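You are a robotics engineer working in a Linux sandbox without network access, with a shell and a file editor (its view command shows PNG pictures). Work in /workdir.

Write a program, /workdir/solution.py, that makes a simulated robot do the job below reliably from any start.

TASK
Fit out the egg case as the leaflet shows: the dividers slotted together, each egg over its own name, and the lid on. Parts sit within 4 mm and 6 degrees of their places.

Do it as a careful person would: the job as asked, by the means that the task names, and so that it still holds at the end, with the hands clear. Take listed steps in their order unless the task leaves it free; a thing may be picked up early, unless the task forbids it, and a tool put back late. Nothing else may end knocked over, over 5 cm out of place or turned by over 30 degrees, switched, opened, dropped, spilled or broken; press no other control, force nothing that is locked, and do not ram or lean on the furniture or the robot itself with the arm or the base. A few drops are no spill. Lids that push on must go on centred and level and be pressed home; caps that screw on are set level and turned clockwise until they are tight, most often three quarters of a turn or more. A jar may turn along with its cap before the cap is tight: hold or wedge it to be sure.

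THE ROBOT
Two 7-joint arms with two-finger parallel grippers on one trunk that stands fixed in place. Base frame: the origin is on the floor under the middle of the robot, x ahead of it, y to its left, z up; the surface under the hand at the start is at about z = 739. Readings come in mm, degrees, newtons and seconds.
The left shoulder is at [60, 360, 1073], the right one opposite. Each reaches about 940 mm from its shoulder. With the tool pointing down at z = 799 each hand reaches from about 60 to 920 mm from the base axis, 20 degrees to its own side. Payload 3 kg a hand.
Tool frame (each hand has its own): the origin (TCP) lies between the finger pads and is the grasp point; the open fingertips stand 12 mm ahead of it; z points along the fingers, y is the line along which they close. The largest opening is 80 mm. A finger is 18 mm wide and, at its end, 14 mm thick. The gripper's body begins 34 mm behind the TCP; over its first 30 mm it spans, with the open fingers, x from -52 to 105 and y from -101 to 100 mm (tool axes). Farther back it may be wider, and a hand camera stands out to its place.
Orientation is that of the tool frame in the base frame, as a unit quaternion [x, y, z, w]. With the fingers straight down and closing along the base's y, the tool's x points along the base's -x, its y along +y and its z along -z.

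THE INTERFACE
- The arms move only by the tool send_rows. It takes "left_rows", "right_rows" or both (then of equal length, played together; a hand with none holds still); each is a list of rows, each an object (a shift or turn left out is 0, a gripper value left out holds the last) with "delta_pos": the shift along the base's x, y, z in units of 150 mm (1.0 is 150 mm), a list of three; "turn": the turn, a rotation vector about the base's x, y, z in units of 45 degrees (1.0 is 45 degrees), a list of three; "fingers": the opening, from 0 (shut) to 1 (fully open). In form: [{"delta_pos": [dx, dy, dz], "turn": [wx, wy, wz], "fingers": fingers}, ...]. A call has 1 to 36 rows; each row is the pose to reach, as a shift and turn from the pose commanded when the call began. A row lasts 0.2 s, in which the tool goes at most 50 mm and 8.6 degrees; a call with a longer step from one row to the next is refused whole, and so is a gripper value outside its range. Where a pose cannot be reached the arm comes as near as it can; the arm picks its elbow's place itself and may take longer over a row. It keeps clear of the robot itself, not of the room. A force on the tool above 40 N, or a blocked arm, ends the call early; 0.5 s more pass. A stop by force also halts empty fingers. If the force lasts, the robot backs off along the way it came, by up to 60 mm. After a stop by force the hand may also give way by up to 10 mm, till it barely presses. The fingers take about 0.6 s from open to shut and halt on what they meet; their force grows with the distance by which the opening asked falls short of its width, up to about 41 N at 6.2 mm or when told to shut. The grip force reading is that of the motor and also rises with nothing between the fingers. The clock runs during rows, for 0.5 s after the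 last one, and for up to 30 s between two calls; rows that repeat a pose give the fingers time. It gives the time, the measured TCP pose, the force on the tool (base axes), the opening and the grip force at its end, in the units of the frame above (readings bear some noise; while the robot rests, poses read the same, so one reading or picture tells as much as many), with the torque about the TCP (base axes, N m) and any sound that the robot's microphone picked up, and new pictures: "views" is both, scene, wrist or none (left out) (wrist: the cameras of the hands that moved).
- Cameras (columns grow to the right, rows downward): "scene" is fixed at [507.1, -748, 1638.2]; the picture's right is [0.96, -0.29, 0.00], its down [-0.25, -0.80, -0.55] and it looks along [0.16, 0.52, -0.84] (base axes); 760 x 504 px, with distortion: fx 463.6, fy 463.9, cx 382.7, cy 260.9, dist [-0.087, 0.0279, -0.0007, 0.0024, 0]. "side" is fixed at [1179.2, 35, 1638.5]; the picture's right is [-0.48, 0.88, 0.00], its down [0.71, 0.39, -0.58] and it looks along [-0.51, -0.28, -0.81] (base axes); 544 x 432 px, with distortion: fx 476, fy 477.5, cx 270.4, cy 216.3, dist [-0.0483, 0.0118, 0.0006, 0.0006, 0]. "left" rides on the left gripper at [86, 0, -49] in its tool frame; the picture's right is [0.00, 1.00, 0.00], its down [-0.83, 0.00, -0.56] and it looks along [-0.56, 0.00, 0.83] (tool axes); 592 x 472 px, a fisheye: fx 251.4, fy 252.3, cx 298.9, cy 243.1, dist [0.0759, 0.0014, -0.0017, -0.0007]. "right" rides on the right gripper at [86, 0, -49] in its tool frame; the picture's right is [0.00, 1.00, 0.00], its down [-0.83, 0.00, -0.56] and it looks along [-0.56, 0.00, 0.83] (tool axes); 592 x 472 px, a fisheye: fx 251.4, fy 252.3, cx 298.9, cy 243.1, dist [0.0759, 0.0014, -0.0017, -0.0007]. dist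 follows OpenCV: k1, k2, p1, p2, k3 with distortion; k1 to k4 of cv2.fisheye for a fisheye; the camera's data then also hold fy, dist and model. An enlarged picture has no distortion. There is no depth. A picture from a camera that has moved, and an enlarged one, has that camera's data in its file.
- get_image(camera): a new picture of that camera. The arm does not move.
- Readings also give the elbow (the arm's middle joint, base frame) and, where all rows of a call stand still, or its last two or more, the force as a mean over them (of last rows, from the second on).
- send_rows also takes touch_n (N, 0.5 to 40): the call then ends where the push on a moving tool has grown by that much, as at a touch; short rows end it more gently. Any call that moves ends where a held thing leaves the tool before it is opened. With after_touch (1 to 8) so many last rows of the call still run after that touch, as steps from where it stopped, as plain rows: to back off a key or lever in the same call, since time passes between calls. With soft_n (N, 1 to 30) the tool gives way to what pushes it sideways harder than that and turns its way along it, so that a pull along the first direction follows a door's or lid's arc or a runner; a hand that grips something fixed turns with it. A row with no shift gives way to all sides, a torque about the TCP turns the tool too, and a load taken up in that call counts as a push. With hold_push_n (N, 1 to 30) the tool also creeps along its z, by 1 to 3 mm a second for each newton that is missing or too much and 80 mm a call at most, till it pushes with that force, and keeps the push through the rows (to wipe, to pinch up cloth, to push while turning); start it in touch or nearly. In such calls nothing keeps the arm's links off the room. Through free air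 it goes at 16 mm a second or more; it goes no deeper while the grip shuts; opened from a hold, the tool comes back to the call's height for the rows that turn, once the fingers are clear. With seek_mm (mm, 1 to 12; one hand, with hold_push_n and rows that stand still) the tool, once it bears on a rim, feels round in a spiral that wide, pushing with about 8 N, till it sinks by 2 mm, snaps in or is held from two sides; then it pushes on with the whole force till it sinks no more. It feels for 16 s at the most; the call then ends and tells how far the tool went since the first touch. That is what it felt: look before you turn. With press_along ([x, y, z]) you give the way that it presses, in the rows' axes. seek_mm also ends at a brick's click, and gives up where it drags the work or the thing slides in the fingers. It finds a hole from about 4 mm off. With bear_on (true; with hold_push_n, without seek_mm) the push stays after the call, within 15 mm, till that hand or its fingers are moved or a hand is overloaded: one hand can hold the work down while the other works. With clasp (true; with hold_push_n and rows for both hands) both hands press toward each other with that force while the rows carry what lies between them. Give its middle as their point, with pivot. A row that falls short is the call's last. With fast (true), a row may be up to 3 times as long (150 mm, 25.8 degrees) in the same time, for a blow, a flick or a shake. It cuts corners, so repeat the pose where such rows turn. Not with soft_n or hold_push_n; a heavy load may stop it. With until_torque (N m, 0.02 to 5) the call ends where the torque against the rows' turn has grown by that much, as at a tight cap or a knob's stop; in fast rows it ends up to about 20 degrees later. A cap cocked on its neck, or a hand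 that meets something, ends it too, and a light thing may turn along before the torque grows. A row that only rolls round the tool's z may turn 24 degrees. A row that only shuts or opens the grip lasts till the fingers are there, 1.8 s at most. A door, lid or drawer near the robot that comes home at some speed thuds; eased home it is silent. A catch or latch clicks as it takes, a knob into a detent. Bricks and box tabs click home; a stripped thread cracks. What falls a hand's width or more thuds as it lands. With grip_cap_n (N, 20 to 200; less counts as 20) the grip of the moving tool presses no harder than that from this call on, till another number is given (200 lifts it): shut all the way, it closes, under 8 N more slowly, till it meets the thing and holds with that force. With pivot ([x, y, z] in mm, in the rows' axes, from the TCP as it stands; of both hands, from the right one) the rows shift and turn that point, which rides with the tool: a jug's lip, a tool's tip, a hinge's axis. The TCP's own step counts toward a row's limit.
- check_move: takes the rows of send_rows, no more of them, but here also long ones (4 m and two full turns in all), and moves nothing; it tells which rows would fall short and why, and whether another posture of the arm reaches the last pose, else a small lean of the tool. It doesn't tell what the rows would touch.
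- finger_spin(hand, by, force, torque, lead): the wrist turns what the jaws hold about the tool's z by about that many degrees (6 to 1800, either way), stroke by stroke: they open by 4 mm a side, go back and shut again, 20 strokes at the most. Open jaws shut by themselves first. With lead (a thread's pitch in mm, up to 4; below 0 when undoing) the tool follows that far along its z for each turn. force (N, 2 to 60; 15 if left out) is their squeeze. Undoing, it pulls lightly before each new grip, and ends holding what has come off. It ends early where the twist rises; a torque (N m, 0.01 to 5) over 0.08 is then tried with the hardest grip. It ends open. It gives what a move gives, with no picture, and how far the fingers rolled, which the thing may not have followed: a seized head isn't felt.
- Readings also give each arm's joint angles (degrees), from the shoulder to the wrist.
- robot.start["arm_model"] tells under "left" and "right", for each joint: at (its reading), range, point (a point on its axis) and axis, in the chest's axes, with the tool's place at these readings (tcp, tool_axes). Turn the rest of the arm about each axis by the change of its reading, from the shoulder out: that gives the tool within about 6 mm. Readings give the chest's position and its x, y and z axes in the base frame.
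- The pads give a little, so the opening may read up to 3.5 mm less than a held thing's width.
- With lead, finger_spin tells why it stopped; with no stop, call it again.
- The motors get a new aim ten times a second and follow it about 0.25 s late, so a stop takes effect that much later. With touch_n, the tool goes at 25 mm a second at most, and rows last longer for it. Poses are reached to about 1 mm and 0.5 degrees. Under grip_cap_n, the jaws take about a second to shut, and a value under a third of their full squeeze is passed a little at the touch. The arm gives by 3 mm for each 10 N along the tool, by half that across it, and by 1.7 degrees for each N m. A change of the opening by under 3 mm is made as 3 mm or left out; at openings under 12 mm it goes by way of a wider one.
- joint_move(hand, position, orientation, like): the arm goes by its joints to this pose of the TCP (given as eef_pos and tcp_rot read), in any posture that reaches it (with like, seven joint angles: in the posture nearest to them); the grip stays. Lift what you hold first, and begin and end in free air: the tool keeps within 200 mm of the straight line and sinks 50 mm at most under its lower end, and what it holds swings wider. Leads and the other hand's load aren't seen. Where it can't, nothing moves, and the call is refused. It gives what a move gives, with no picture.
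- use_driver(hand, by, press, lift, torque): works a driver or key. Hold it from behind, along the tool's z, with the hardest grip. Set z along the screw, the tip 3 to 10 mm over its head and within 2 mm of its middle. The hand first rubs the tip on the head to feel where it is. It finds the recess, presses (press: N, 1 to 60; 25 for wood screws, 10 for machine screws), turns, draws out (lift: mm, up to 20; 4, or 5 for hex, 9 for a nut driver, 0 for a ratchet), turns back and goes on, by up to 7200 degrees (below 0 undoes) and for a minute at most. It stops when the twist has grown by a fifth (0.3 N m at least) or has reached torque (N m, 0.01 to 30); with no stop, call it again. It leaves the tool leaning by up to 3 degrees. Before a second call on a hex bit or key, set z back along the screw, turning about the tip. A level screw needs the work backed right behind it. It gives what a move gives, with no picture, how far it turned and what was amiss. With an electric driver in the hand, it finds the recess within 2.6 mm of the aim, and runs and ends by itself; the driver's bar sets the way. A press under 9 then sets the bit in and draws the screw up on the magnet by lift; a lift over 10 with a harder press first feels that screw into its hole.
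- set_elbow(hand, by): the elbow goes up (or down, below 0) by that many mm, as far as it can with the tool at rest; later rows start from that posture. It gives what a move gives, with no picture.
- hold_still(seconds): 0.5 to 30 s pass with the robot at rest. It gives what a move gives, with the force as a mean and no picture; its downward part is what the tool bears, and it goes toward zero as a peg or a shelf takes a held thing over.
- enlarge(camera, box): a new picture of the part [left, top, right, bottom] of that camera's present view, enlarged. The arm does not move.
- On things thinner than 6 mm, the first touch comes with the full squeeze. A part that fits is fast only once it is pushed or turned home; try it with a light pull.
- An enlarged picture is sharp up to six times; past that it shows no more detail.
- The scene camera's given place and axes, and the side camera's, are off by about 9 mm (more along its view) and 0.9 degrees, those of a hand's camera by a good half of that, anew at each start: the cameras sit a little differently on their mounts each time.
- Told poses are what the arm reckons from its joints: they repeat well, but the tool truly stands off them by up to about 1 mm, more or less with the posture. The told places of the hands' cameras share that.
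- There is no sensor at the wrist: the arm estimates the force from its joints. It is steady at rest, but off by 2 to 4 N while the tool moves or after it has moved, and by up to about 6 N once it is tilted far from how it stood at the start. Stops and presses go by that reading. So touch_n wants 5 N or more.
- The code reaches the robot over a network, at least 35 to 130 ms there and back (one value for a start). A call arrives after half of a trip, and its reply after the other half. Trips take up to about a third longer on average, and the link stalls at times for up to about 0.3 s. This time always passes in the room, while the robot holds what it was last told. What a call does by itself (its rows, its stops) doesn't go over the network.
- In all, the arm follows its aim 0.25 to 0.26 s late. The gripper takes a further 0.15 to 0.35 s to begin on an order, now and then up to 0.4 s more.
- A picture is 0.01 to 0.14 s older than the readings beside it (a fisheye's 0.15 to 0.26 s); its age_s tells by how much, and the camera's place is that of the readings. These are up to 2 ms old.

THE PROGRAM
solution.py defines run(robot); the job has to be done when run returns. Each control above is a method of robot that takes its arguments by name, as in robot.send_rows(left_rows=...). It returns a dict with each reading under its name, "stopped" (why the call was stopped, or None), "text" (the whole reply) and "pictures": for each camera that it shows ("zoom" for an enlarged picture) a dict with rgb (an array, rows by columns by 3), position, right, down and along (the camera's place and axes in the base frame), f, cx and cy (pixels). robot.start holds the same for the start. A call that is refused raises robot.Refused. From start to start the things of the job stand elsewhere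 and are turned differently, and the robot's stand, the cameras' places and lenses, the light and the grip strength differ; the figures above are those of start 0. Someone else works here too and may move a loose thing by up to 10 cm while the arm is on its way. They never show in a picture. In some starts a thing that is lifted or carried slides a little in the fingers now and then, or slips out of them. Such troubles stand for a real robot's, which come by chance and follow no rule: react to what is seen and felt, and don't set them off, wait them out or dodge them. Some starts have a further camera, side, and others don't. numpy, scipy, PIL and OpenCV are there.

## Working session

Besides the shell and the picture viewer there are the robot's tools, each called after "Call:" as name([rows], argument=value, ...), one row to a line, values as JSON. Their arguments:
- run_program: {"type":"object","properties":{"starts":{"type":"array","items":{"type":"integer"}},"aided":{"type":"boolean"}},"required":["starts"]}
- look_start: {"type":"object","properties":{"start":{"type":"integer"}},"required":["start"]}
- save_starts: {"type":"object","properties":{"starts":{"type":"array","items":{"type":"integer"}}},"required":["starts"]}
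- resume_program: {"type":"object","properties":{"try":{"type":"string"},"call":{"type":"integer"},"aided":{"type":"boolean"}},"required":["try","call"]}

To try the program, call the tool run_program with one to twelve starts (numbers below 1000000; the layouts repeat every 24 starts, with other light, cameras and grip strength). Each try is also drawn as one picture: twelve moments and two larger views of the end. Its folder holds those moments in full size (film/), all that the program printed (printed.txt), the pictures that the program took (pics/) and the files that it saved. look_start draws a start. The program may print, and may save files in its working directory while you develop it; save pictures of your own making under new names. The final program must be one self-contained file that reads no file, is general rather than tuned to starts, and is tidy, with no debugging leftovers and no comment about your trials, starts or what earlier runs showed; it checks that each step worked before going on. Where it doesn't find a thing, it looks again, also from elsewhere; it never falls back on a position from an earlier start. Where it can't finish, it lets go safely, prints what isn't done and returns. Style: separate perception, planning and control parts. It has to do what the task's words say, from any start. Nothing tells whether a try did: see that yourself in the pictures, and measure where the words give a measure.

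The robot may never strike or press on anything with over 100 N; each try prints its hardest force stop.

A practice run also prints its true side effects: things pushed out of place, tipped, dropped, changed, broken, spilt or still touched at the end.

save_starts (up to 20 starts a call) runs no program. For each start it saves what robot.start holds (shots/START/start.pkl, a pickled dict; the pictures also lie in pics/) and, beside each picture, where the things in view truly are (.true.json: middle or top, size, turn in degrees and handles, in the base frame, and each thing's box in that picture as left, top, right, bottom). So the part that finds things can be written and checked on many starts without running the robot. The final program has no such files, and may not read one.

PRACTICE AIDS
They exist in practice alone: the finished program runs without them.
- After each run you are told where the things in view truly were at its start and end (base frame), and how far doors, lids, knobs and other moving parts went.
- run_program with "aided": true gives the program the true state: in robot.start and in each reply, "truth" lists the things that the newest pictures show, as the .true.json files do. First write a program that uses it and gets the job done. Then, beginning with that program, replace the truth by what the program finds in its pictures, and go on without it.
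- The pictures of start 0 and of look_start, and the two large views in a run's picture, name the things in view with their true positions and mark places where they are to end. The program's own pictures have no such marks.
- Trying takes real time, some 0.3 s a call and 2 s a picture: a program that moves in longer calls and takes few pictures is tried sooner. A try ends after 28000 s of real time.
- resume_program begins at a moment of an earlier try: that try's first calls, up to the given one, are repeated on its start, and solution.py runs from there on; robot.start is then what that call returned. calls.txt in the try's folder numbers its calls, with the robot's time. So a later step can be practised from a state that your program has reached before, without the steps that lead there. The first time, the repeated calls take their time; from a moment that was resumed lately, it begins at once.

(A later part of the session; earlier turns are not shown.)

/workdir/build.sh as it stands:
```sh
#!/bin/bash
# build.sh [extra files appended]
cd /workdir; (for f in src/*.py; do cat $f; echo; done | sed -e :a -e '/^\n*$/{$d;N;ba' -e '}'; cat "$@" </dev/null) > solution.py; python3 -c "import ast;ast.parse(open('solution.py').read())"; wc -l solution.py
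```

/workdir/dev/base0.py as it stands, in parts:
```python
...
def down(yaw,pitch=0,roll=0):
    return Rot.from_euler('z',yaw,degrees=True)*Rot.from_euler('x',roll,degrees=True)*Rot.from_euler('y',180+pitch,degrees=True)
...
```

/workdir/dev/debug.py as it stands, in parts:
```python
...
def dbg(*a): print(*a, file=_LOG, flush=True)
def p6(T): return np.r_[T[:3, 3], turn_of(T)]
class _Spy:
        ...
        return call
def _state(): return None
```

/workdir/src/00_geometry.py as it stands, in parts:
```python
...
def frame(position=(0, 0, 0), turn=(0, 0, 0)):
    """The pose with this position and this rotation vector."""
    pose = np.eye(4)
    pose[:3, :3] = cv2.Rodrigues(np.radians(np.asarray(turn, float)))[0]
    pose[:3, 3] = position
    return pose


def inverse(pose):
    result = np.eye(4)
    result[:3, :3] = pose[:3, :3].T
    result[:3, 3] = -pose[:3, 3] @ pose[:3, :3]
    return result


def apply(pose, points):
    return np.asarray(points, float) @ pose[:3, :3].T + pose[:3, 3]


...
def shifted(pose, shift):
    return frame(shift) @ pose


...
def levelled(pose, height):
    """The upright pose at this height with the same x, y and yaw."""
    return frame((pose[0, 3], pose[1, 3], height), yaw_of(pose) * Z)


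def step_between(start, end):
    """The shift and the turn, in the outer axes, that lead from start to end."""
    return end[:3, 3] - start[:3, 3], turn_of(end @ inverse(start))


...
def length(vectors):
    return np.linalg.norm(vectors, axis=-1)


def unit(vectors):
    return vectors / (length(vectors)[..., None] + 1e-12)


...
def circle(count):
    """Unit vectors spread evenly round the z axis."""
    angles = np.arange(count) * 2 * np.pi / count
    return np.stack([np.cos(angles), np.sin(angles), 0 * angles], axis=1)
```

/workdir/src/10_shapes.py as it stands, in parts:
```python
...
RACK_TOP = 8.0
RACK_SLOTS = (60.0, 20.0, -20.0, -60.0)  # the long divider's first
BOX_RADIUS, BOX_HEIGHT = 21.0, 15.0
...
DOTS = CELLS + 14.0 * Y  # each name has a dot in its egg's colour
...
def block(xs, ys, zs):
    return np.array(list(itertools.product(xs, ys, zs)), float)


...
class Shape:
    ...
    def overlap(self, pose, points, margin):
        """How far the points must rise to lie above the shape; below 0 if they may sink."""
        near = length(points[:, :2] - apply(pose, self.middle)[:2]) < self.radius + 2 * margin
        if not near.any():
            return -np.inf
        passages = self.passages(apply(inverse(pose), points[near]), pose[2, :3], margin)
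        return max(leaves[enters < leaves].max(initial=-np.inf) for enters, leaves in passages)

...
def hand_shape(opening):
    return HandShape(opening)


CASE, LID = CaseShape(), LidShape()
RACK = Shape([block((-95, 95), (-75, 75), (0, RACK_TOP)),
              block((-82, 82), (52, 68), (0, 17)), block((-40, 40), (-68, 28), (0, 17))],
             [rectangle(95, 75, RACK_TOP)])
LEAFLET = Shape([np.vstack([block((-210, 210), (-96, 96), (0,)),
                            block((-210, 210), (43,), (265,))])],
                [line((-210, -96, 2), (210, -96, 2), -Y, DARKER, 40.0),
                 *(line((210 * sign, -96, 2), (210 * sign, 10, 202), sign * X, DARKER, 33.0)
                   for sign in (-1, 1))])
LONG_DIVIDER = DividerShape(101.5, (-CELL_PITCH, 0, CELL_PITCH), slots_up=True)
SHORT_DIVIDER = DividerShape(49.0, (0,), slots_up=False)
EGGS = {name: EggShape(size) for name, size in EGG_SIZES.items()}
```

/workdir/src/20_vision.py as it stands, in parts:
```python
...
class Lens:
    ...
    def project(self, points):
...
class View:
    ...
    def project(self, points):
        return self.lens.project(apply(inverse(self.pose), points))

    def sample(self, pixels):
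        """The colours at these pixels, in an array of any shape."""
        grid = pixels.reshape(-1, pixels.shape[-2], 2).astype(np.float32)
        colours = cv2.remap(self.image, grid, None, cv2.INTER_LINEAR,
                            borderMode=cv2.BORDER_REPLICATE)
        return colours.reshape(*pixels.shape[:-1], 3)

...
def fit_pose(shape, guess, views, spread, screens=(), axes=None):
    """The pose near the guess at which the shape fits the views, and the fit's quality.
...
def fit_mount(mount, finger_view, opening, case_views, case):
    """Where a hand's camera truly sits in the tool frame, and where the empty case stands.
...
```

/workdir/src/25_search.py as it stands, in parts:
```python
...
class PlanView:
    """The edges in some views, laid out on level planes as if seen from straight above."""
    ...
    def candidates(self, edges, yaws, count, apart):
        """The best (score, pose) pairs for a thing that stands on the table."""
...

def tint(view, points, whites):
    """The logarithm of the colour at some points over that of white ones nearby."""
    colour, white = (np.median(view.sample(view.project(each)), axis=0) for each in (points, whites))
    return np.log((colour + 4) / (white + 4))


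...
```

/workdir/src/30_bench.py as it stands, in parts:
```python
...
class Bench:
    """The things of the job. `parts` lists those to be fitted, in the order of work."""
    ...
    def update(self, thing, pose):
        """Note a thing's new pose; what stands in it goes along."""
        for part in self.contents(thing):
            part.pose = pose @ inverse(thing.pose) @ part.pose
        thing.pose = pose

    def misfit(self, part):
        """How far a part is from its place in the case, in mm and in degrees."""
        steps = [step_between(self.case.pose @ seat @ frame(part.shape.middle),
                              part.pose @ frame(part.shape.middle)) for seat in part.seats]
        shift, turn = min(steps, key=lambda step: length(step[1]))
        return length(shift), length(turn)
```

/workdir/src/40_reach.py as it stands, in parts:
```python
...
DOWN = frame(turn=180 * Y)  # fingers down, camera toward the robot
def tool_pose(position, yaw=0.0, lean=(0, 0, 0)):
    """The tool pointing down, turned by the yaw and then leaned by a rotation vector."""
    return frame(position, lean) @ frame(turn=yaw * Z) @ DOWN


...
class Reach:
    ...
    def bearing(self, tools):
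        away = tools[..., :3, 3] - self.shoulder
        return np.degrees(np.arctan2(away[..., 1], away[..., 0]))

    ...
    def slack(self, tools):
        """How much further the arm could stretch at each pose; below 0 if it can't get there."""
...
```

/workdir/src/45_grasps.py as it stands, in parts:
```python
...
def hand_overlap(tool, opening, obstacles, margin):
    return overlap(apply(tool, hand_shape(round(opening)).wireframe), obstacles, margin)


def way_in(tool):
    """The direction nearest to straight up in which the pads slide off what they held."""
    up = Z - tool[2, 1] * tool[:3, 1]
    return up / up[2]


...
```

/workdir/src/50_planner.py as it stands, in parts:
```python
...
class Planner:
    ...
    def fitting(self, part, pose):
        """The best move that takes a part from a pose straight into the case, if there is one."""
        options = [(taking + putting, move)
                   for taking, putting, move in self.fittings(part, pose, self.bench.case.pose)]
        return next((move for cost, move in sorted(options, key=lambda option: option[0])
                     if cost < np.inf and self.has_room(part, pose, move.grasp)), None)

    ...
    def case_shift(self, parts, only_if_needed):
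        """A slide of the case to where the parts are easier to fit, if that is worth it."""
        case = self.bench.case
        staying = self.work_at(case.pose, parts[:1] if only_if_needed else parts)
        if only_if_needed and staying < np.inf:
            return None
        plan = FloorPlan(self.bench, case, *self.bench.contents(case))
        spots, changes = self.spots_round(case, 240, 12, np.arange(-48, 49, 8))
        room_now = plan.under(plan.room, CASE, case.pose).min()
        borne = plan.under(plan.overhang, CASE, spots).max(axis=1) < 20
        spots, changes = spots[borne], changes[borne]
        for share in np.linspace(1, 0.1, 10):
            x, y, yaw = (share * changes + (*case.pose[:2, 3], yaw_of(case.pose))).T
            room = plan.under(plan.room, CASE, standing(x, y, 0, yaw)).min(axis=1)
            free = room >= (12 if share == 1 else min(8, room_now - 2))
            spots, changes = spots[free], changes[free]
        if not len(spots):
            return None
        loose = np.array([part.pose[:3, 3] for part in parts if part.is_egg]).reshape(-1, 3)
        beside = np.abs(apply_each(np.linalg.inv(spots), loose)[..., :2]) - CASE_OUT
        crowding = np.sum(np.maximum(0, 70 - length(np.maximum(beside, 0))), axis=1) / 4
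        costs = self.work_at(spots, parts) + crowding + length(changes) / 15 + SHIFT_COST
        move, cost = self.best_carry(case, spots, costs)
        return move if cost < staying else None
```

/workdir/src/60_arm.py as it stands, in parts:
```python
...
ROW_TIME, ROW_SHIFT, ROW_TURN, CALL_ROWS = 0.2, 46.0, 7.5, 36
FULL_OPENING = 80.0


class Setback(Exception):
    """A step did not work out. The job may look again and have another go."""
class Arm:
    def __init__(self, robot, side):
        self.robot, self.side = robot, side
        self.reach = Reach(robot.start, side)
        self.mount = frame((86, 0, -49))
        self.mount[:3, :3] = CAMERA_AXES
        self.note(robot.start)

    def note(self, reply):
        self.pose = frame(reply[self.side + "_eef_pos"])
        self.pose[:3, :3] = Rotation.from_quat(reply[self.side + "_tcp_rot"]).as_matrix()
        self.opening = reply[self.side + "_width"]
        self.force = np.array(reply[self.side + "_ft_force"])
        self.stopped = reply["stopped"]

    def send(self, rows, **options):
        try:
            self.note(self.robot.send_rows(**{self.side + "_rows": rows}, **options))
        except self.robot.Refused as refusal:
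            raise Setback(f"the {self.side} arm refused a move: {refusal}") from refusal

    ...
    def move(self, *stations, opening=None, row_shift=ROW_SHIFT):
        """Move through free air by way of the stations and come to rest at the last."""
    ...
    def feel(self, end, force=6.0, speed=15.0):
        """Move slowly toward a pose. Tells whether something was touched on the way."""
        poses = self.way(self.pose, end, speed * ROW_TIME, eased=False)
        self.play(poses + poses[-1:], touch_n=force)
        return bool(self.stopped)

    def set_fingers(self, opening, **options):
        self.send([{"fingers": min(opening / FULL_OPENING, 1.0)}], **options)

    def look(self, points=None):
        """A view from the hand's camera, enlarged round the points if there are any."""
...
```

```bash
cd /workdir && python3 - <<'E'
p='src/25_search.py'; s=open(p).read()
i=s.index('def tint(')
s=s[:i]+'''def filled_rack_edges():
    edges = [RACK.from_above]
    for shape, y in zip((LONG_DIVIDER, *3 * [SHORT_DIVIDER]), RACK_SLOTS):
        top = shape.from_above[shape.from_above[:, 2] > 0]
        edges.append(top + np.r_[0, y, RACK_TOP, np.zeros(7)])
    return np.vstack(edges)


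def likely_poses(shape, plans, count):
    """The poses, best first, at which the plans suggest that a shape stands."""
    edges, yaws = shape.from_above, np.arange(-180, 0, 3)
    if isinstance(shape, EggShape):
        yaws = [0]
    elif shape is RACK:
        edges, yaws = filled_rack_edges(), np.arange(-180, 180, 4)
    elif shape is LEAFLET:
        edges = shape.fixed_edges
    found = [each for plan in plans for each in plan.candidates(edges, yaws, count, 20)]
    poses = []
    for _, pose in sorted(found, key=lambda each: -each[0]):
        if all(length(pose[:2, 3] - other[:2, 3]) > 20 for other in poses):
            poses.append(pose)
    return poses[:count]


def colour_at(view, points):
    return np.median(view.sample(view.project(points)), axis=0)


def tint(view, points, whites):
    """A colour, judged against white nearby and counting hue more than brightness."""
    ratio = np.log((colour_at(view, points) + 4) / (colour_at(view, whites) + 4))
    return ratio - 0.6 * ratio.mean()


def facing(view, pose):
    """Directions round an egg's box, in its own frame, that face the camera."""
    eye = apply(inverse(pose), view.pose[:3, 3])
    return circle(48)[circle(48) @ unit(eye * (1, 1, 0)) > 0.35]


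def egg_tint(view, pose):
    crown = 25 * Z + np.vstack([circle(12) * radius for radius in (2, 4, 6)])
    return tint(view, apply(pose, crown), apply(pose, BOX_HEIGHT * Z + 17 * facing(view, pose)))


def dot_tints(view, case):
    return np.array([tint(view, apply(case, dot + 2 * circle(8)), apply(case, dot + 8 * circle(16)))
                     for dot in DOTS])


def label_agreement(view, pose):
    """The share of the box's near side that is light or dark as this pose would have it."""
    around = facing(view, pose)
    cotton = colour_at(view, apply(pose, BOX_HEIGHT * Z + 17 * around)).mean()
    wall = BOX_RADIUS * around[:, None] + np.linspace(4, 11, 5)[:, None] * Z
    light = np.median(view.sample(view.project(apply(pose, wall))).mean(axis=2), axis=1)
    return np.mean((light > 0.7 * cotton) == (around[:, 1] < -0.64))


def fit_egg(shape, place, view, screens):
    """The pose and fit quality of an egg that stands about there, turned any way."""
    fits = [fit_pose(shape, place @ frame(turn=yaw * Z), [view], (3, 3, 0, 0, 0, 15), screens)
            for yaw in range(0, 360, 45)]
    return max(fits, key=lambda fit: fit[1] + 0.5 * label_agreement(view, fit[0]))
'''
open(p,'w').write(s)
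p='src/50_planner.py'; s=open(p).read()
s=s.replace("np.arange(-48, 49, 8))","np.arange(-27, 28, 9))")
open(p,'w').write(s)
E
cat > src/65_pilot.py <<'E'

# =============================================================================
# Control: getting about over the table
# =============================================================================

SIDES = {"left": 1, "right": -1}


class Pilot:
    """Moves one hand at a time, clear of the things and of the other arm."""

    def __init__(self, arms, bench):
        self.arms, self.bench = arms, bench

    def travel(self, arm, target, opening=None):
        """Rise as far as the things on the way demand, cross over and come down."""
        points = hand_shape(round(max(opening or 0, arm.opening))).wireframe
        if arm.load:
            points = np.vstack([points, apply(arm.hold, arm.load.shape.wireframe)])
        obstacles = self.bench.others(arm.load)
        way = arm.way(arm.pose, target, 12.0, eased=False)
        level = max(pose[2, 3] + overlap(apply(pose, points), obstacles, 8.0) for pose in way) + 3
        rise, over = (shifted(pose, max(0.0, level - pose[2, 3]) * Z)
                      for pose in (arm.pose, target))
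        stations = [station for station, last in ((rise, arm.pose), (over, target))
                    if station[2, 3] > last[2, 3]]
        arm.move(*stations, target, opening=opening)

    def park(self, arm):
        rest = tool_pose(arm.reach.shoulder + (390, 120 * SIDES[arm.side], -70))
        if length(rest[:3, 3] - arm.pose[:3, 3]) > 20:
            self.travel(arm, rest)

    def use(self, side):
        """One arm, after the other has made way."""
        for arm in self.arms.values():
            if arm.side != side:
                self.park(arm)
        return self.arms[side]

    def above(self, arm, point, height, turn=0.0):
        """A pose within easy reach from which the hand's camera sees a point."""
        pose = tool_pose(point + height * Z, arm.reach.bearing(frame(point)) + turn)
        pose = shifted(pose, -30 * pose[:3, 0])
        back = unit((arm.reach.shoulder - pose[:3, 3]) * (1, 1, 0))
        poses = [shifted(pose, way * back) for way in range(0, 600, 5)]
        return next((each for each in poses if arm.reach.slack(each) > 25), poses[-1])
E
cat > src/70_scout.py <<'E'

# =============================================================================
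# Control: taking the cameras to where they see, and keeping the bench up to date
# =============================================================================

TOLD_TABLE = 739.0  # about; only to begin the search with
LOOKOUTS = ((600, -110, 0), (540, 40, -20), (620, -190, 25))  # from the left shoulder: x, y, yaw
GOOD_FIT = 0.5


class Scout:
    def __init__(self, pilot, bench):
        self.pilot, self.arms, self.bench = pilot, list(pilot.arms.values()), bench
        self.dots = None

    def nearest_arm(self, pose):
        return min(self.arms, key=lambda arm: length(arm.pose[:2, 3] - pose[:2, 3]))

    def overviews(self):
        """Pairs of views from above, each pair from another place."""
        for x, y, yaw in LOOKOUTS:
            for arm in sorted(self.arms, key=lambda arm: SIDES[arm.side] * arm.pose[1, 3]):
                sign = SIDES[arm.side]
                lookout = tool_pose(arm.reach.shoulder + (x, sign * y, -60), sign * yaw)
                self.pilot.travel(arm, lookout, None if arm.load else FULL_OPENING)
            yield [arm.look() for arm in self.arms]

    def survey(self):
        """Find the table's height, how the cameras sit and where everything stands."""
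        bench = self.bench
        for views in self.overviews():
            fits = [fit_pose(CASE, pose, [view], (9, 9, 8, 0, 0, 2)) for view in views
                    for pose in likely_poses(CASE, [PlanView([view], TOLD_TABLE)], 2)]
            case, quality = max(fits, key=lambda fit: fit[1])
            if quality > GOOD_FIT and self.calibrate(case):
                break
        else:
            raise Setback("the case was not found")
        for views in self.overviews():
            plans = [PlanView([view], bench.table) for view in views]
            for thing in (bench.case, bench.lid):
                self.search(thing, plans)
            self.search_rack(plans)
            self.search_eggs(plans)
            self.search_leaflet(views)
            if all(thing.pose is not None for thing in bench.things):
                break
        bench.outline = np.vstack([apply(pose, shape.corners) for shape, pose in bench.others()])

    def calibrate(self, case):
        tables = []
        for side in SIDES:
            arm, views = self.pilot.use(side), []
            for turn in (80, 25, -40):
                self.pilot.travel(arm, self.pilot.above(arm, case[:3, 3], 160, -SIDES[side] * turn),
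                                  FULL_OPENING)
                views.append(arm.look(apply(case, 1.1 * CASE.corners)))
            self.pilot.park(arm)
            arm.set_fingers(64.0)
            pads = arm.look(apply(arm.pose, block((-14, 14), (-54, 54), (-14, 20))))
            mount, case, quality = fit_mount(arm.mount, pads, arm.opening, views[::-1], case)
            dbg('mount', side, p6(mount @ inverse(arm.mount)), p6(case), quality)
            if quality < 0.6:
                return False
            arm.mount, self.dots = mount, dot_tints(views[0], case)
            tables.append(case[2, 3])
        self.bench.table, self.bench.case.pose = np.mean(tables), case
        return True

    def inspect(self, thing, guess, arm=None, doubt=4.0):
        """Look closely for an upright thing near a guess; note its pose if it is there."""
        shape, others = thing.shape, self.bench.others(thing)
        view = (arm or self.nearest_arm(guess)).look(apply(guess, shape.corners))
        turn = np.degrees(doubt / shape.radius)
        pose, quality = fit_pose(shape, guess, [view], (doubt, doubt, 0.5, 0, 0, turn), others)
        dbg('inspect', thing.name, p6(inverse(guess) @ pose), round(quality, 2))
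        if quality > GOOD_FIT:
            self.bench.update(thing, pose)
        return quality > GOOD_FIT

    def measure(self, arm, thing):
        """Whether a thing still stands where it did; if so, note exactly where."""
        foot = self.bench.table + (RACK_TOP if thing.home is self.bench.rack else 0)
        return self.inspect(thing, levelled(thing.pose, foot), arm, doubt=2.5)

    def search(self, thing, plans, arm=None):
        """Find a thing, at its last place or elsewhere in the plans."""
        if thing.pose is not None and self.measure(arm, thing):
            return True
        if thing.is_egg:
            return self.search_egg(thing, plans, arm)
        return any(self.inspect(thing, pose, arm) for pose in likely_poses(thing.shape, plans, 3))

    def search_rack(self, plans):
        rack = self.bench.rack
        for pose in likely_poses(RACK, plans, 3) if rack.pose is None else ():
            for guess in (pose, pose @ frame(turn=180 * Z)):
                first = self.bench.dividers[0]
                if self.inspect(first, guess @ frame((0, RACK_SLOTS[0], RACK_TOP))):
                    rack.pose = first.pose @ frame((0, -RACK_SLOTS[0], -RACK_TOP))
                    for divider, y in zip(self.bench.dividers, RACK_SLOTS):
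                        divider.pose, divider.home = rack.pose @ frame((0, y, RACK_TOP)), rack
                    return

    def egg_sightings(self, plans, count, known, arm=None):
        """Close views of what look like eggs, away from the known things: (view, pose, tint)."""
        shape = EGGS["nightjar"]  # of middling size
        for place in likely_poses(shape, plans, count):
            if overlap(place[None, :3, 3], known, 5.0) < 0:
                view = (arm or self.nearest_arm(place)).look(apply(place, 1.3 * shape.corners))
                pose, quality = fit_egg(shape, place, view, known)
                dbg('egg?', p6(pose), round(quality, 2), egg_tint(view, pose))
                if quality > 0.35:
                    yield view, pose, egg_tint(view, pose)

    def search_eggs(self, plans):
        """Find the eggs and tell which is which by the coloured dots at the names."""
        eggs = self.bench.eggs
        if all(egg.pose is not None for egg in eggs):
            return
        known = self.bench.others(*eggs)
        seen = list(itertools.islice(self.egg_sightings(plans, 16, known), len(eggs)))
        tints = np.array([each[2] for each in seen]).reshape(-1, 3)
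        for dot, found in zip(*linear_sum_assignment(length(self.dots[:, None] - tints) ** 2)):
            egg, (view, place, egg.tint) = eggs[dot], seen[found]
            pose, quality = fit_egg(egg.shape, place, view, known)
            dbg('egg', egg.name, p6(pose), round(quality, 2), egg.tint - self.dots[dot])
            egg.pose = pose if quality > GOOD_FIT else None

    def search_egg(self, egg, plans, arm):
        known = self.bench.others(egg)
        for view, place, colour in self.egg_sightings(plans, 12, known, arm):
            if min(self.bench.eggs, key=lambda each: length(each.tint - colour)) is egg:
                pose, quality = fit_egg(egg.shape, place, view, known)
                if quality > GOOD_FIT:
                    egg.pose = pose
                    return True
        return False

    def search_leaflet(self, views):
        bench = self.bench
        known = bench.others(bench.leaflet)
        fits = [fit_pose(LEAFLET, pose, views, (10, 6, 0, 0, 0, 2), known)
                for pose in likely_poses(LEAFLET, [PlanView(views, bench.table)], 20)
                if pose[0, 3] > bench.case.pose[0, 3]
                and overlap(apply(pose, LEAFLET.wireframe), known, 0.0) < 0]
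        pose, quality = max(fits, key=lambda fit: fit[1], default=(None, 0))
        dbg('leaflet', pose is not None and p6(pose), round(quality, 2))
        if quality > GOOD_FIT:
            bench.leaflet.pose = pose

    def find_again(self, arm, thing):
        """Look for a thing from above its last place, then from further off."""
        self.pilot.travel(arm, self.pilot.above(arm, thing.pose[:3, 3], 190),
                          None if arm.load else FULL_OPENING)
        if self.search(thing, [PlanView([arm.look()], self.bench.table)], arm):
            return
        for views in self.overviews():
            if self.search(thing, [PlanView([view], self.bench.table) for view in views]):
                return
        raise Setback(f"the {thing.name} was not found again")

    def sight(self, arm):
        """See how the load lies in the fingers and where the case stands beneath it."""
        case, load = self.bench.case, arm.load
        load.pose = arm.pose @ arm.hold
        view = arm.look(apply(load.pose, load.shape.corners))
        spread = (2, 0.6, 2, 3, 5, 3) if load.is_egg else (2, 0.3, 2, 0.3, 2, 0.3)
        pose, quality = fit_pose(load.shape, view.tool @ arm.hold, [view], spread,
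                                 self.bench.others(load), axes=view.tool)
        dbg('hold', load.name, p6(inverse(view.tool) @ pose @ inverse(arm.hold)), round(quality, 2))
        if quality > 0.4:
            load.pose, arm.hold = pose, inverse(view.tool) @ pose
        return self.measure(arm, case)

    def check(self, arm, part):
        """Whether a part that was let go in the case sits at its place."""
        bench = self.bench
        self.measure(arm, bench.case)
        view = arm.look(apply(part.pose, part.shape.corners))
        turn = np.degrees(2 / part.shape.radius)
        part.pose, quality = fit_pose(part.shape, part.pose, [view], (2, 2, 1.5, turn / 2, turn / 2, turn),
                                      bench.others(part))
        dbg('check', part.name, p6(inverse(bench.case.pose @ part.seats[0]) @ part.pose), round(quality, 2))
        shift, turn = bench.misfit(part)
        return quality > 0.4 and shift < 3.3 and turn < 5
E
cat > src/75_handling.py <<'E'

# =============================================================================
# Control: taking, carrying and fitting things
# =============================================================================

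class Handler:
    def __init__(self, pilot, scout, bench):
        self.pilot, self.scout, self.bench = pilot, scout, bench

    def take(self, thing, move):
        """Grip a thing, after a last look at it from just above."""
        arm, grasp = self.pilot.use(move.side), move.grasp
        planned = thing.pose @ grasp.tool
        self.pilot.travel(arm, shifted(planned, 40 * way_in(planned)), grasp.width + APPROACH_GAP)
        if not self.scout.measure(arm, thing):
            self.scout.find_again(arm, thing)
            raise Setback(f"the {thing.name} was not where it had been")
        tool = thing.pose @ grasp.tool
        arm.move(shifted(tool, 26 * way_in(tool)))
        if arm.feel(shifted(tool, 3 * way_in(tool)), speed=25) or arm.feel(tool):
            raise Setback(f"the hand met something on its way to the {thing.name}")
        dbg('grasp err', *step_between(tool, arm.pose))
        arm.set_fingers(0.0)
        if not -4 < arm.opening - grasp.width < 2 or arm.opening < 0.4:
            raise Setback(f"the fingers did not get hold of the {thing.name}")
        arm.load, arm.hold = thing, inverse(arm.pose) @ thing.pose
        arm.hold[1, 3] = inverse(grasp.tool)[1, 3]  # the pads centre it
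        return arm

    def lift(self, arm, height):
        width = arm.opening
        arm.load.home = None
        arm.move(shifted(arm.pose, height * Z), row_shift=12)
        if arm.opening < width - 1.5:
            raise Setback(f"the {arm.load.name} slipped out of the fingers")

    def let_go(self, arm, gap):
        """Open the fingers a little and draw them off upward."""
        if arm.load:
            self.bench.update(arm.load, arm.pose @ arm.hold)
        arm.load = None
        arm.set_fingers(arm.opening + PAD_GIVE + gap)
        arm.move(shifted(arm.pose, 45 * way_in(arm.pose)), row_shift=12)

    def slide_case(self, move):
        arm = self.take(self.bench.case, move)
        arm.move(levelled(move.goal, self.bench.case.pose[2, 3]) @ inverse(arm.hold), row_shift=8)
        self.let_go(arm, APPROACH_GAP)
        if not self.scout.measure(arm, self.bench.case):
            self.scout.find_again(arm, self.bench.case)

    def relay(self, part, move):
        arm = self.take(part, move)
        self.lift(arm, 15)
        tool = move.goal @ inverse(arm.hold)
        self.pilot.travel(arm, shifted(tool, 15 * Z))
        arm.feel(shifted(tool, -1 * Z))
        self.let_go(arm, APPROACH_GAP - 2)
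        if not self.scout.measure(arm, part):
            self.scout.find_again(arm, part)

    def aim(self, arm, seat, height):
        return shifted(self.bench.case.pose @ seat @ inverse(arm.hold), height * Z)

    def line_up(self, arm, seat, height, tolerance):
        """Bring the load straight over its seat, by eye."""
        for _ in range(4):
            if not self.scout.sight(arm):
                self.scout.find_again(arm, self.bench.case)
                self.pilot.travel(arm, self.aim(arm, seat, height))
                continue
            aim = self.aim(arm, seat, height)
            corners = apply(arm.hold, arm.load.shape.corners)
            miss = length((apply(aim, corners) - apply(arm.pose, corners))[:, :2]).max()
            dbg('miss', round(miss, 2), *step_between(aim, arm.pose))
            if miss < tolerance:
                return
            arm.move(aim)

    def fit(self, part, move):
        arm = self.take(part, move)
        self.lift(arm, 15)
        seat = levelled(move.goal, part.seats[0][2, 3])
        if part.is_egg:
            self.lay_egg(arm, seat)
        else:
            stages = {LONG_DIVIDER: (54, 29), SHORT_DIVIDER: (54, 28), LID: (30, 11)}[part.shape]
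            self.insert(arm, seat, stages)
        part.pose, part.home = self.bench.case.pose @ seat, self.bench.case
        if not self.scout.check(arm, part):
            print('not seated?', part.name)

    def lay_egg(self, arm, seat):
        self.pilot.travel(arm, self.aim(arm, seat, 58))
        self.line_up(arm, seat, 58, 3.0)
        fall = hand_overlap(self.aim(arm, seat, 0), arm.opening + PAD_GIVE + RELEASE_GAP,
                            self.bench.others(*self.bench.eggs), 0.8)
        dbg('fall', fall)
        arm.move(self.aim(arm, seat, 50))
        for height in (fall + 4, fall):
            if arm.feel(self.aim(arm, seat, max(height, 0)), speed=25):
                break
        dbg('release err', *step_between(self.aim(arm, seat, fall), arm.pose))
        self.let_go(arm, RELEASE_GAP)

    def insert(self, arm, seat, stages):
        self.pilot.travel(arm, self.aim(arm, seat, stages[0]))
        for height, lower in zip(stages, (*stages[1:], -3)):
            self.line_up(arm, seat, height, 0.35)
            touched = arm.feel(shifted(arm.pose, (lower - height) * Z), speed=10)
            left = arm.pose[2, 3] - self.aim(arm, seat, 0)[2, 3]
            dbg('lowered', touched, round(left, 2), *step_between(self.aim(arm, seat, left), arm.pose))
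            if touched and left > 1.5:
                arm.send([{}] * 3, hold_push_n=12, seek_mm=3, press_along=[0, 0, -1])
                dbg(SPY.last['text'][:600], arm.pose[2, 3] - self.aim(arm, seat, 0)[2, 3])
        arm.send([{}] * 8, hold_push_n=26, press_along=[0, 0, -1])
        dbg('pressed', arm.pose[2, 3] - self.aim(arm, seat, 0)[2, 3])
        self.let_go(arm, APPROACH_GAP - 2)
E
cat > src/90_job.py <<'E'

# =============================================================================
# The job
# =============================================================================

class Job:
    def __init__(self, robot):
        self.bench = Bench()
        self.arms = {side: Arm(robot, side) for side in SIDES}
        self.planner = Planner(self.bench, {side: arm.reach for side, arm in self.arms.items()})
        self.pilot = Pilot(self.arms, self.bench)
        self.scout = Scout(self.pilot, self.bench)
        self.handler = Handler(self.pilot, self.scout, self.bench)

    def advance(self, part):
        """Do the next thing that brings a part nearer to its place."""
        waiting = self.bench.parts[self.bench.parts.index(part):]
        if move := self.planner.case_shift(waiting, only_if_needed=part is not self.bench.parts[0]):
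            dbg('== shift', move.side, p6(move.goal))
            self.handler.slide_case(move)
        elif move := self.planner.fitting(part, part.pose):
            dbg('== fit', part.name, move.side, p6(move.grasp.tool @ DOWN))
            self.handler.fit(part, move)
        elif move := self.planner.relay(part):
            dbg('== relay', part.name, move.side, p6(move.grasp.tool @ DOWN), p6(move.goal))
            self.handler.relay(part, move)
        else:
            raise Setback(f"no hand can bring the {part.name} to its place")

    def run(self):
        self.scout.survey()
        for part in self.bench.parts:
            for _ in range(4):
                try:
                    self.advance(part)
                except Setback as setback:
                    print(setback)
                    dbg('SETBACK', setback)
                    for arm in self.arms.values():
                        if arm.load or arm.pose[2, 3] < self.bench.table + 60:
                            self.handler.let_go(arm, APPROACH_GAP)
                if part.home is self.bench.case:
                    break


def run(robot):
    Job(robot).run()
E
python3 - <<'E'
p='/workdir/src/60_arm.py'; s=open(p).read()
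s=s.replace("FULL_OPENING = 80.0\n","FULL_OPENING, PAD_GIVE = 80.0, 1.3\n")
s=s.replace("        self.note(robot.start)\n","        self.load, self.hold = None, None  # the thing in the fingers and its pose there\n        self.note(robot.start)\n",1)
open(p,'w').write(s)
p='/workdir/dev/debug.py'; s=open(p).read()
s=s.replace("def _state(): return None\n",'''def _state():
    j = JOB
    return dict(mount={h: a.mount for h, a in j.arms.items()}, hold={h: (a.load.name, a.hold) for h, a in j.arms.items() if a.load}, table=j.bench.table, outline=j.bench.outline, dots=j.scout.dots,
                things={t.name: (t.pose, t.home and t.home.name, t.tint) for t in j.bench.things})
_init = Job.__init__
def _spy_init(self, robot):
    global JOB; JOB = self
    _init(self, robot)
Job.__init__ = _spy_init
_run = run
def run(robot):
    _run(_Spy(robot)); print('real', round(_time.time() - _T0))
''')
open(p,'w').write(s)
E
./build.sh dev/debug.py
```

```text
1697 solution.py
```

Call:
run_program(starts=[5], aided=true)

```text
start 5: the program crashed; ended at 482 s after 340 calls; force stops 1, the hardest at 55 N; side effects: none; picture: runs/008_start5/film.png
truly, at the start (base frame, mm): egg case middle [782.0, -35.0, 776.0], turned -66.0 degrees; long divider middle [748.0, -335.0, 768.0], turned -70.0 degrees; short divider middle [636.0, -377.0, 768.0], turned -70.0 degrees; short divider middle [673.0, -363.0, 768.0], turned -70.0 degrees; short divider middle [711.0, -349.0, 768.0], turned -70.0 degrees; boxed thrush egg middle [735.0, 142.0, 763.0], turned -90.0 degrees; boxed dove egg middle [810.0, 136.0, 765.0], turned -95.0 degrees; boxed plover egg middle [620.0, 256.0, 768.0], turned -91.0 degrees; boxed rook egg middle [719.0, 224.0, 767.0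], turned -110.0 degrees; boxed kestrel egg middle [830.0, 261.0, 767.0], turned -56.0 degrees; boxed grebe egg middle [647.0, 144.0, 767.0], turned -89.0 degrees; boxed nightjar egg middle [824.0, 380.0, 765.0], turned -97.0 degrees; boxed starling egg middle [647.0, 374.0, 765.0], turned -69.0 degrees; glazed lid middle [910.0, -340.0, 765.0], turned -98.0 degrees; divider rack middle [692.0, -356.0, 756.0], turned -70.0 degrees
truly, at the end (base frame, mm): egg case middle [646.0, -91.0, 776.0], turned -94.0 degrees; long divider middle [637.0, -134.0, 787.0], turned -121.0 degrees; short divider middle [643.0, -137.0, 792.0], turned 172.0 degrees; short divider middle [651.0, -24.0, 758.0], turned 178.0 degrees; short divider middle [647.0, -63.0, 764.0], turned -160.0 degrees; boxed thrush egg middle [735.0, 142.0, 763.0], turned -90.0 degrees; boxed dove egg middle [810.0, 136.0, 765.0], turned -95.0 degrees; boxed plover egg middle [620.0, 256.0, 768.0], turned -91.0 degrees; boxed rook egg middle [719.0, 224.0, 767.0], turned -110.0 degrees; boxed kestrel egg middle [830.0, 261.0, 767.0], turned -56.0 degrees; boxed grebe egg middle [647.0, 144.0, 767.0], turned -89.0 degrees; boxed nightjar egg middle [824.0, 380.0, 765.0], turned -97.0 degrees; boxed starling egg middle [647.0, 374.0, 765.0], turned -69.0 degrees; glazed lid middle [910.0, -340.0, 765.0], turned -98.0 degrees; divider rack middle [691.0, -356.0, 756.0], turned -70.0 degrees
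the right hand did not get through: None
the right hand did not get through: None
the right hand did not get through: None
the right hand did not get through: stopped in row 5 (right hand): the force on the tool passed its limit at 55 N (the readings are from after the stop); the commanded pose is now the measured one
the right hand did not get through: None
the middle short divider was not where it had been
the hand met something on its way to the middle short divider
the right hand did not get through: None
the hand met something on its way to the left short divider
the right hand did not get through: None
the hand met something on its way to the left short divider
the right hand did not get through: None
Traceback (most recent call last):
  File "solution.py", line 1643, in run
    self.advance(part)
    ~~~~~~~~~~~~^^^^^^
  File "solution.py", line 1631, in advance
    self.handler.fit(part, move)
    ~~~~~~~~~~~~~~~~^^^^^^^^^^^^
  File "solution.py", line 1577, in fit
    self.insert(arm, seat, stages)
    ~~~~~~~~~~~^^^^^^^^^^^^^^^^^^^
  File "solution.py", line 1598, in insert
    self.line_up(arm, seat, height, 0.35)
    ~~~~~~~~~~~~^^^^^^^^^^^^^^^^^^^^^^^^^
  File "solution.py", line 1567, in line_up
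    arm.move(aim)
    ~~~~~~~~^^^^^
  File "solution.py", line 1227, in move
    raise Setback(f"the {self.side} hand did not get through: {self.stopped}")
<run_path>.Setback: the right hand did not get through: None

During handling of the above exception, another exception occurred:

Traceback (most recent call last):
  File "solution.py", line 1697, in run
    _run(_Spy(robot)); print('real', round(_time.time() - _T0))
    ~~~~^^^^^^^^^^^^^
  File "solution.py", line 1655, in run
    Job(robot).run()
    ~~~~~~~~~~~~~~^^
  File "solution.py", line 1649, in run
    self.handler.let_go(arm, APPROACH_GAP)
    ~~~~~~~~~~~~~~~~~~~^^^^^^^^^^^^^^^^^^^
  File "solution.py", line 1532, in let_go
    arm.move(shifted(arm.pose, 45 * way_in(arm.pose)), row_shift=12)
    ~~~~~~~~^^^^^^^^^^^^^^^^^^^^^^^^^^^^^^^^^^^^^^^^^^^^^^^^^^^^^^^^
  File "solution.py", line 1227, in move
    raise Setback(f"the {self.side} hand did not get through: {self.stopped}")
<run_path>.Setback: the right hand did not get through: None
```

```bash
cd /workdir && ls && wc -l src/* dev/* && cat build.sh && ls runs runs/008_start5 | head -150
```

```text
build.sh
dev
pics
runs
shots
solution.py
src
start0
survey.py
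survey2.py
   109 src/00_geometry.py
   297 src/10_shapes.py
   237 src/20_vision.py
   121 src/25_search.py
    64 src/30_bench.py
    65 src/40_reach.py
   113 src/45_grasps.py
   140 src/50_planner.py
    99 src/60_arm.py
    47 src/65_pilot.py
   186 src/70_scout.py
   118 src/75_handling.py
    47 src/90_job.py
    47 dev/base0.py
    21 dev/collect.py
    42 dev/debug.py
    51 dev/geo.py
    28 dev/lay.py
    36 dev/lib.py
    14 dev/m1.py
    11 dev/m2.py
    37 dev/m3.py
    29 dev/m4.py
    14 dev/m5.py
    54 dev/m6.py
    14 dev/m7.py
    14 dev/mont.py
    30 dev/mounts.pkl
    22 dev/t1.py
    10 dev/t2.py
    20 dev/t3.py
    19 dev/t4.py
     5 dev/t5.py
     8 dev/t6.py
    10 dev/t7.py
    28 dev/t8.py
  2207 total
#!/bin/bash
# build.sh [extra files appended]
cd /workdir; (for f in src/*.py; do cat $f; echo; done | sed -e :a -e '/^\n*$/{$d;N;ba' -e '}'; cat "$@" </dev/null) > solution.py; python3 -c "import ast;ast.parse(open('solution.py').read())"; wc -l solution.py
runs:
003_start0
004_start0
005_start0
006_start0
007_start1
007_start11
007_start12
007_start13
007_start14
007_start15
007_start2
007_start3
007_start5
007_start6
007_start8
007_start9
008_start5

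runs/008_start5:
calls.txt
film
film.png
log.txt
pics
printed.txt
solution.py
v0003.jpg
v0004.jpg
v0007.jpg
v0009.jpg
v0011.jpg
v0014.jpg
v0016.jpg
v0018.jpg
v0020.jpg
v0023.jpg
v0026.jpg
v0027.jpg
v0028.jpg
v0029.jpg
v0030.jpg
v0031.jpg
v0032.jpg
v0033.jpg
v0034.jpg
v0035.jpg
v0036.jpg
v0037.jpg
v0038.jpg
v0041.jpg
v0049.jpg
v0051.jpg
v0058.jpg
v0059.jpg
v0061.jpg
v0062.jpg
v0064.jpg
v0065.jpg
v0067.jpg
v0068.jpg
v0071.jpg
v0072.jpg
v0074.jpg
v0075.jpg
v0077.jpg
v0078.jpg
v0080.jpg
v0081.jpg
v0088.jpg
v0095.jpg
v0096.jpg
v0098.jpg
v0099.jpg
v0101.jpg
v0102.jpg
v0104.jpg
v0105.jpg
v0107.jpg
v0108.jpg
v0110.jpg
v0111.jpg
v0113.jpg
v0114.jpg
v0122.jpg
v0129.jpg
v0130.jpg
v0132.jpg
v0133.jpg
v0135.jpg
v0136.jpg
v0138.jpg
v0139.jpg
v0143.jpg
v0144.jpg
v0146.jpg
v0147.jpg
v0149.jpg
v0150.jpg
v0152.jpg
v0153.jpg
v0162.jpg
v0169.jpg
v0170.jpg
v0172.jpg
v0173.jpg
v0174.jpg
v0176.jpg
v0177.jpg
v0179.jpg
v0180.jpg
v0182.jpg
v0183.jpg
v0185.jpg
v0186.jpg
v0188.jpg
v0189.jpg
v0196.jpg
v0198.jpg
v0199.jpg
v0200.jpg
v0201.jpg
v0202.jpg
v0205.jpg
v0206.jpg
v0207.jpg
v0208.jpg
v0209.jpg
v0210.jpg
v0213.jpg
v0214.jpg
v0215.jpg
v0216.jpg
v0217.jpg
v0218.jpg
v0221.jpg
v0222.jpg
v0223.jpg
v0226.jpg
v0232.jpg
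v0239.jpg
v0240.jpg
v0242.jpg
v0243.jpg
v0245.jpg
v0246.jpg
v0248.jpg
v0249.jpg
v0253.jpg
v0254.jpg
```

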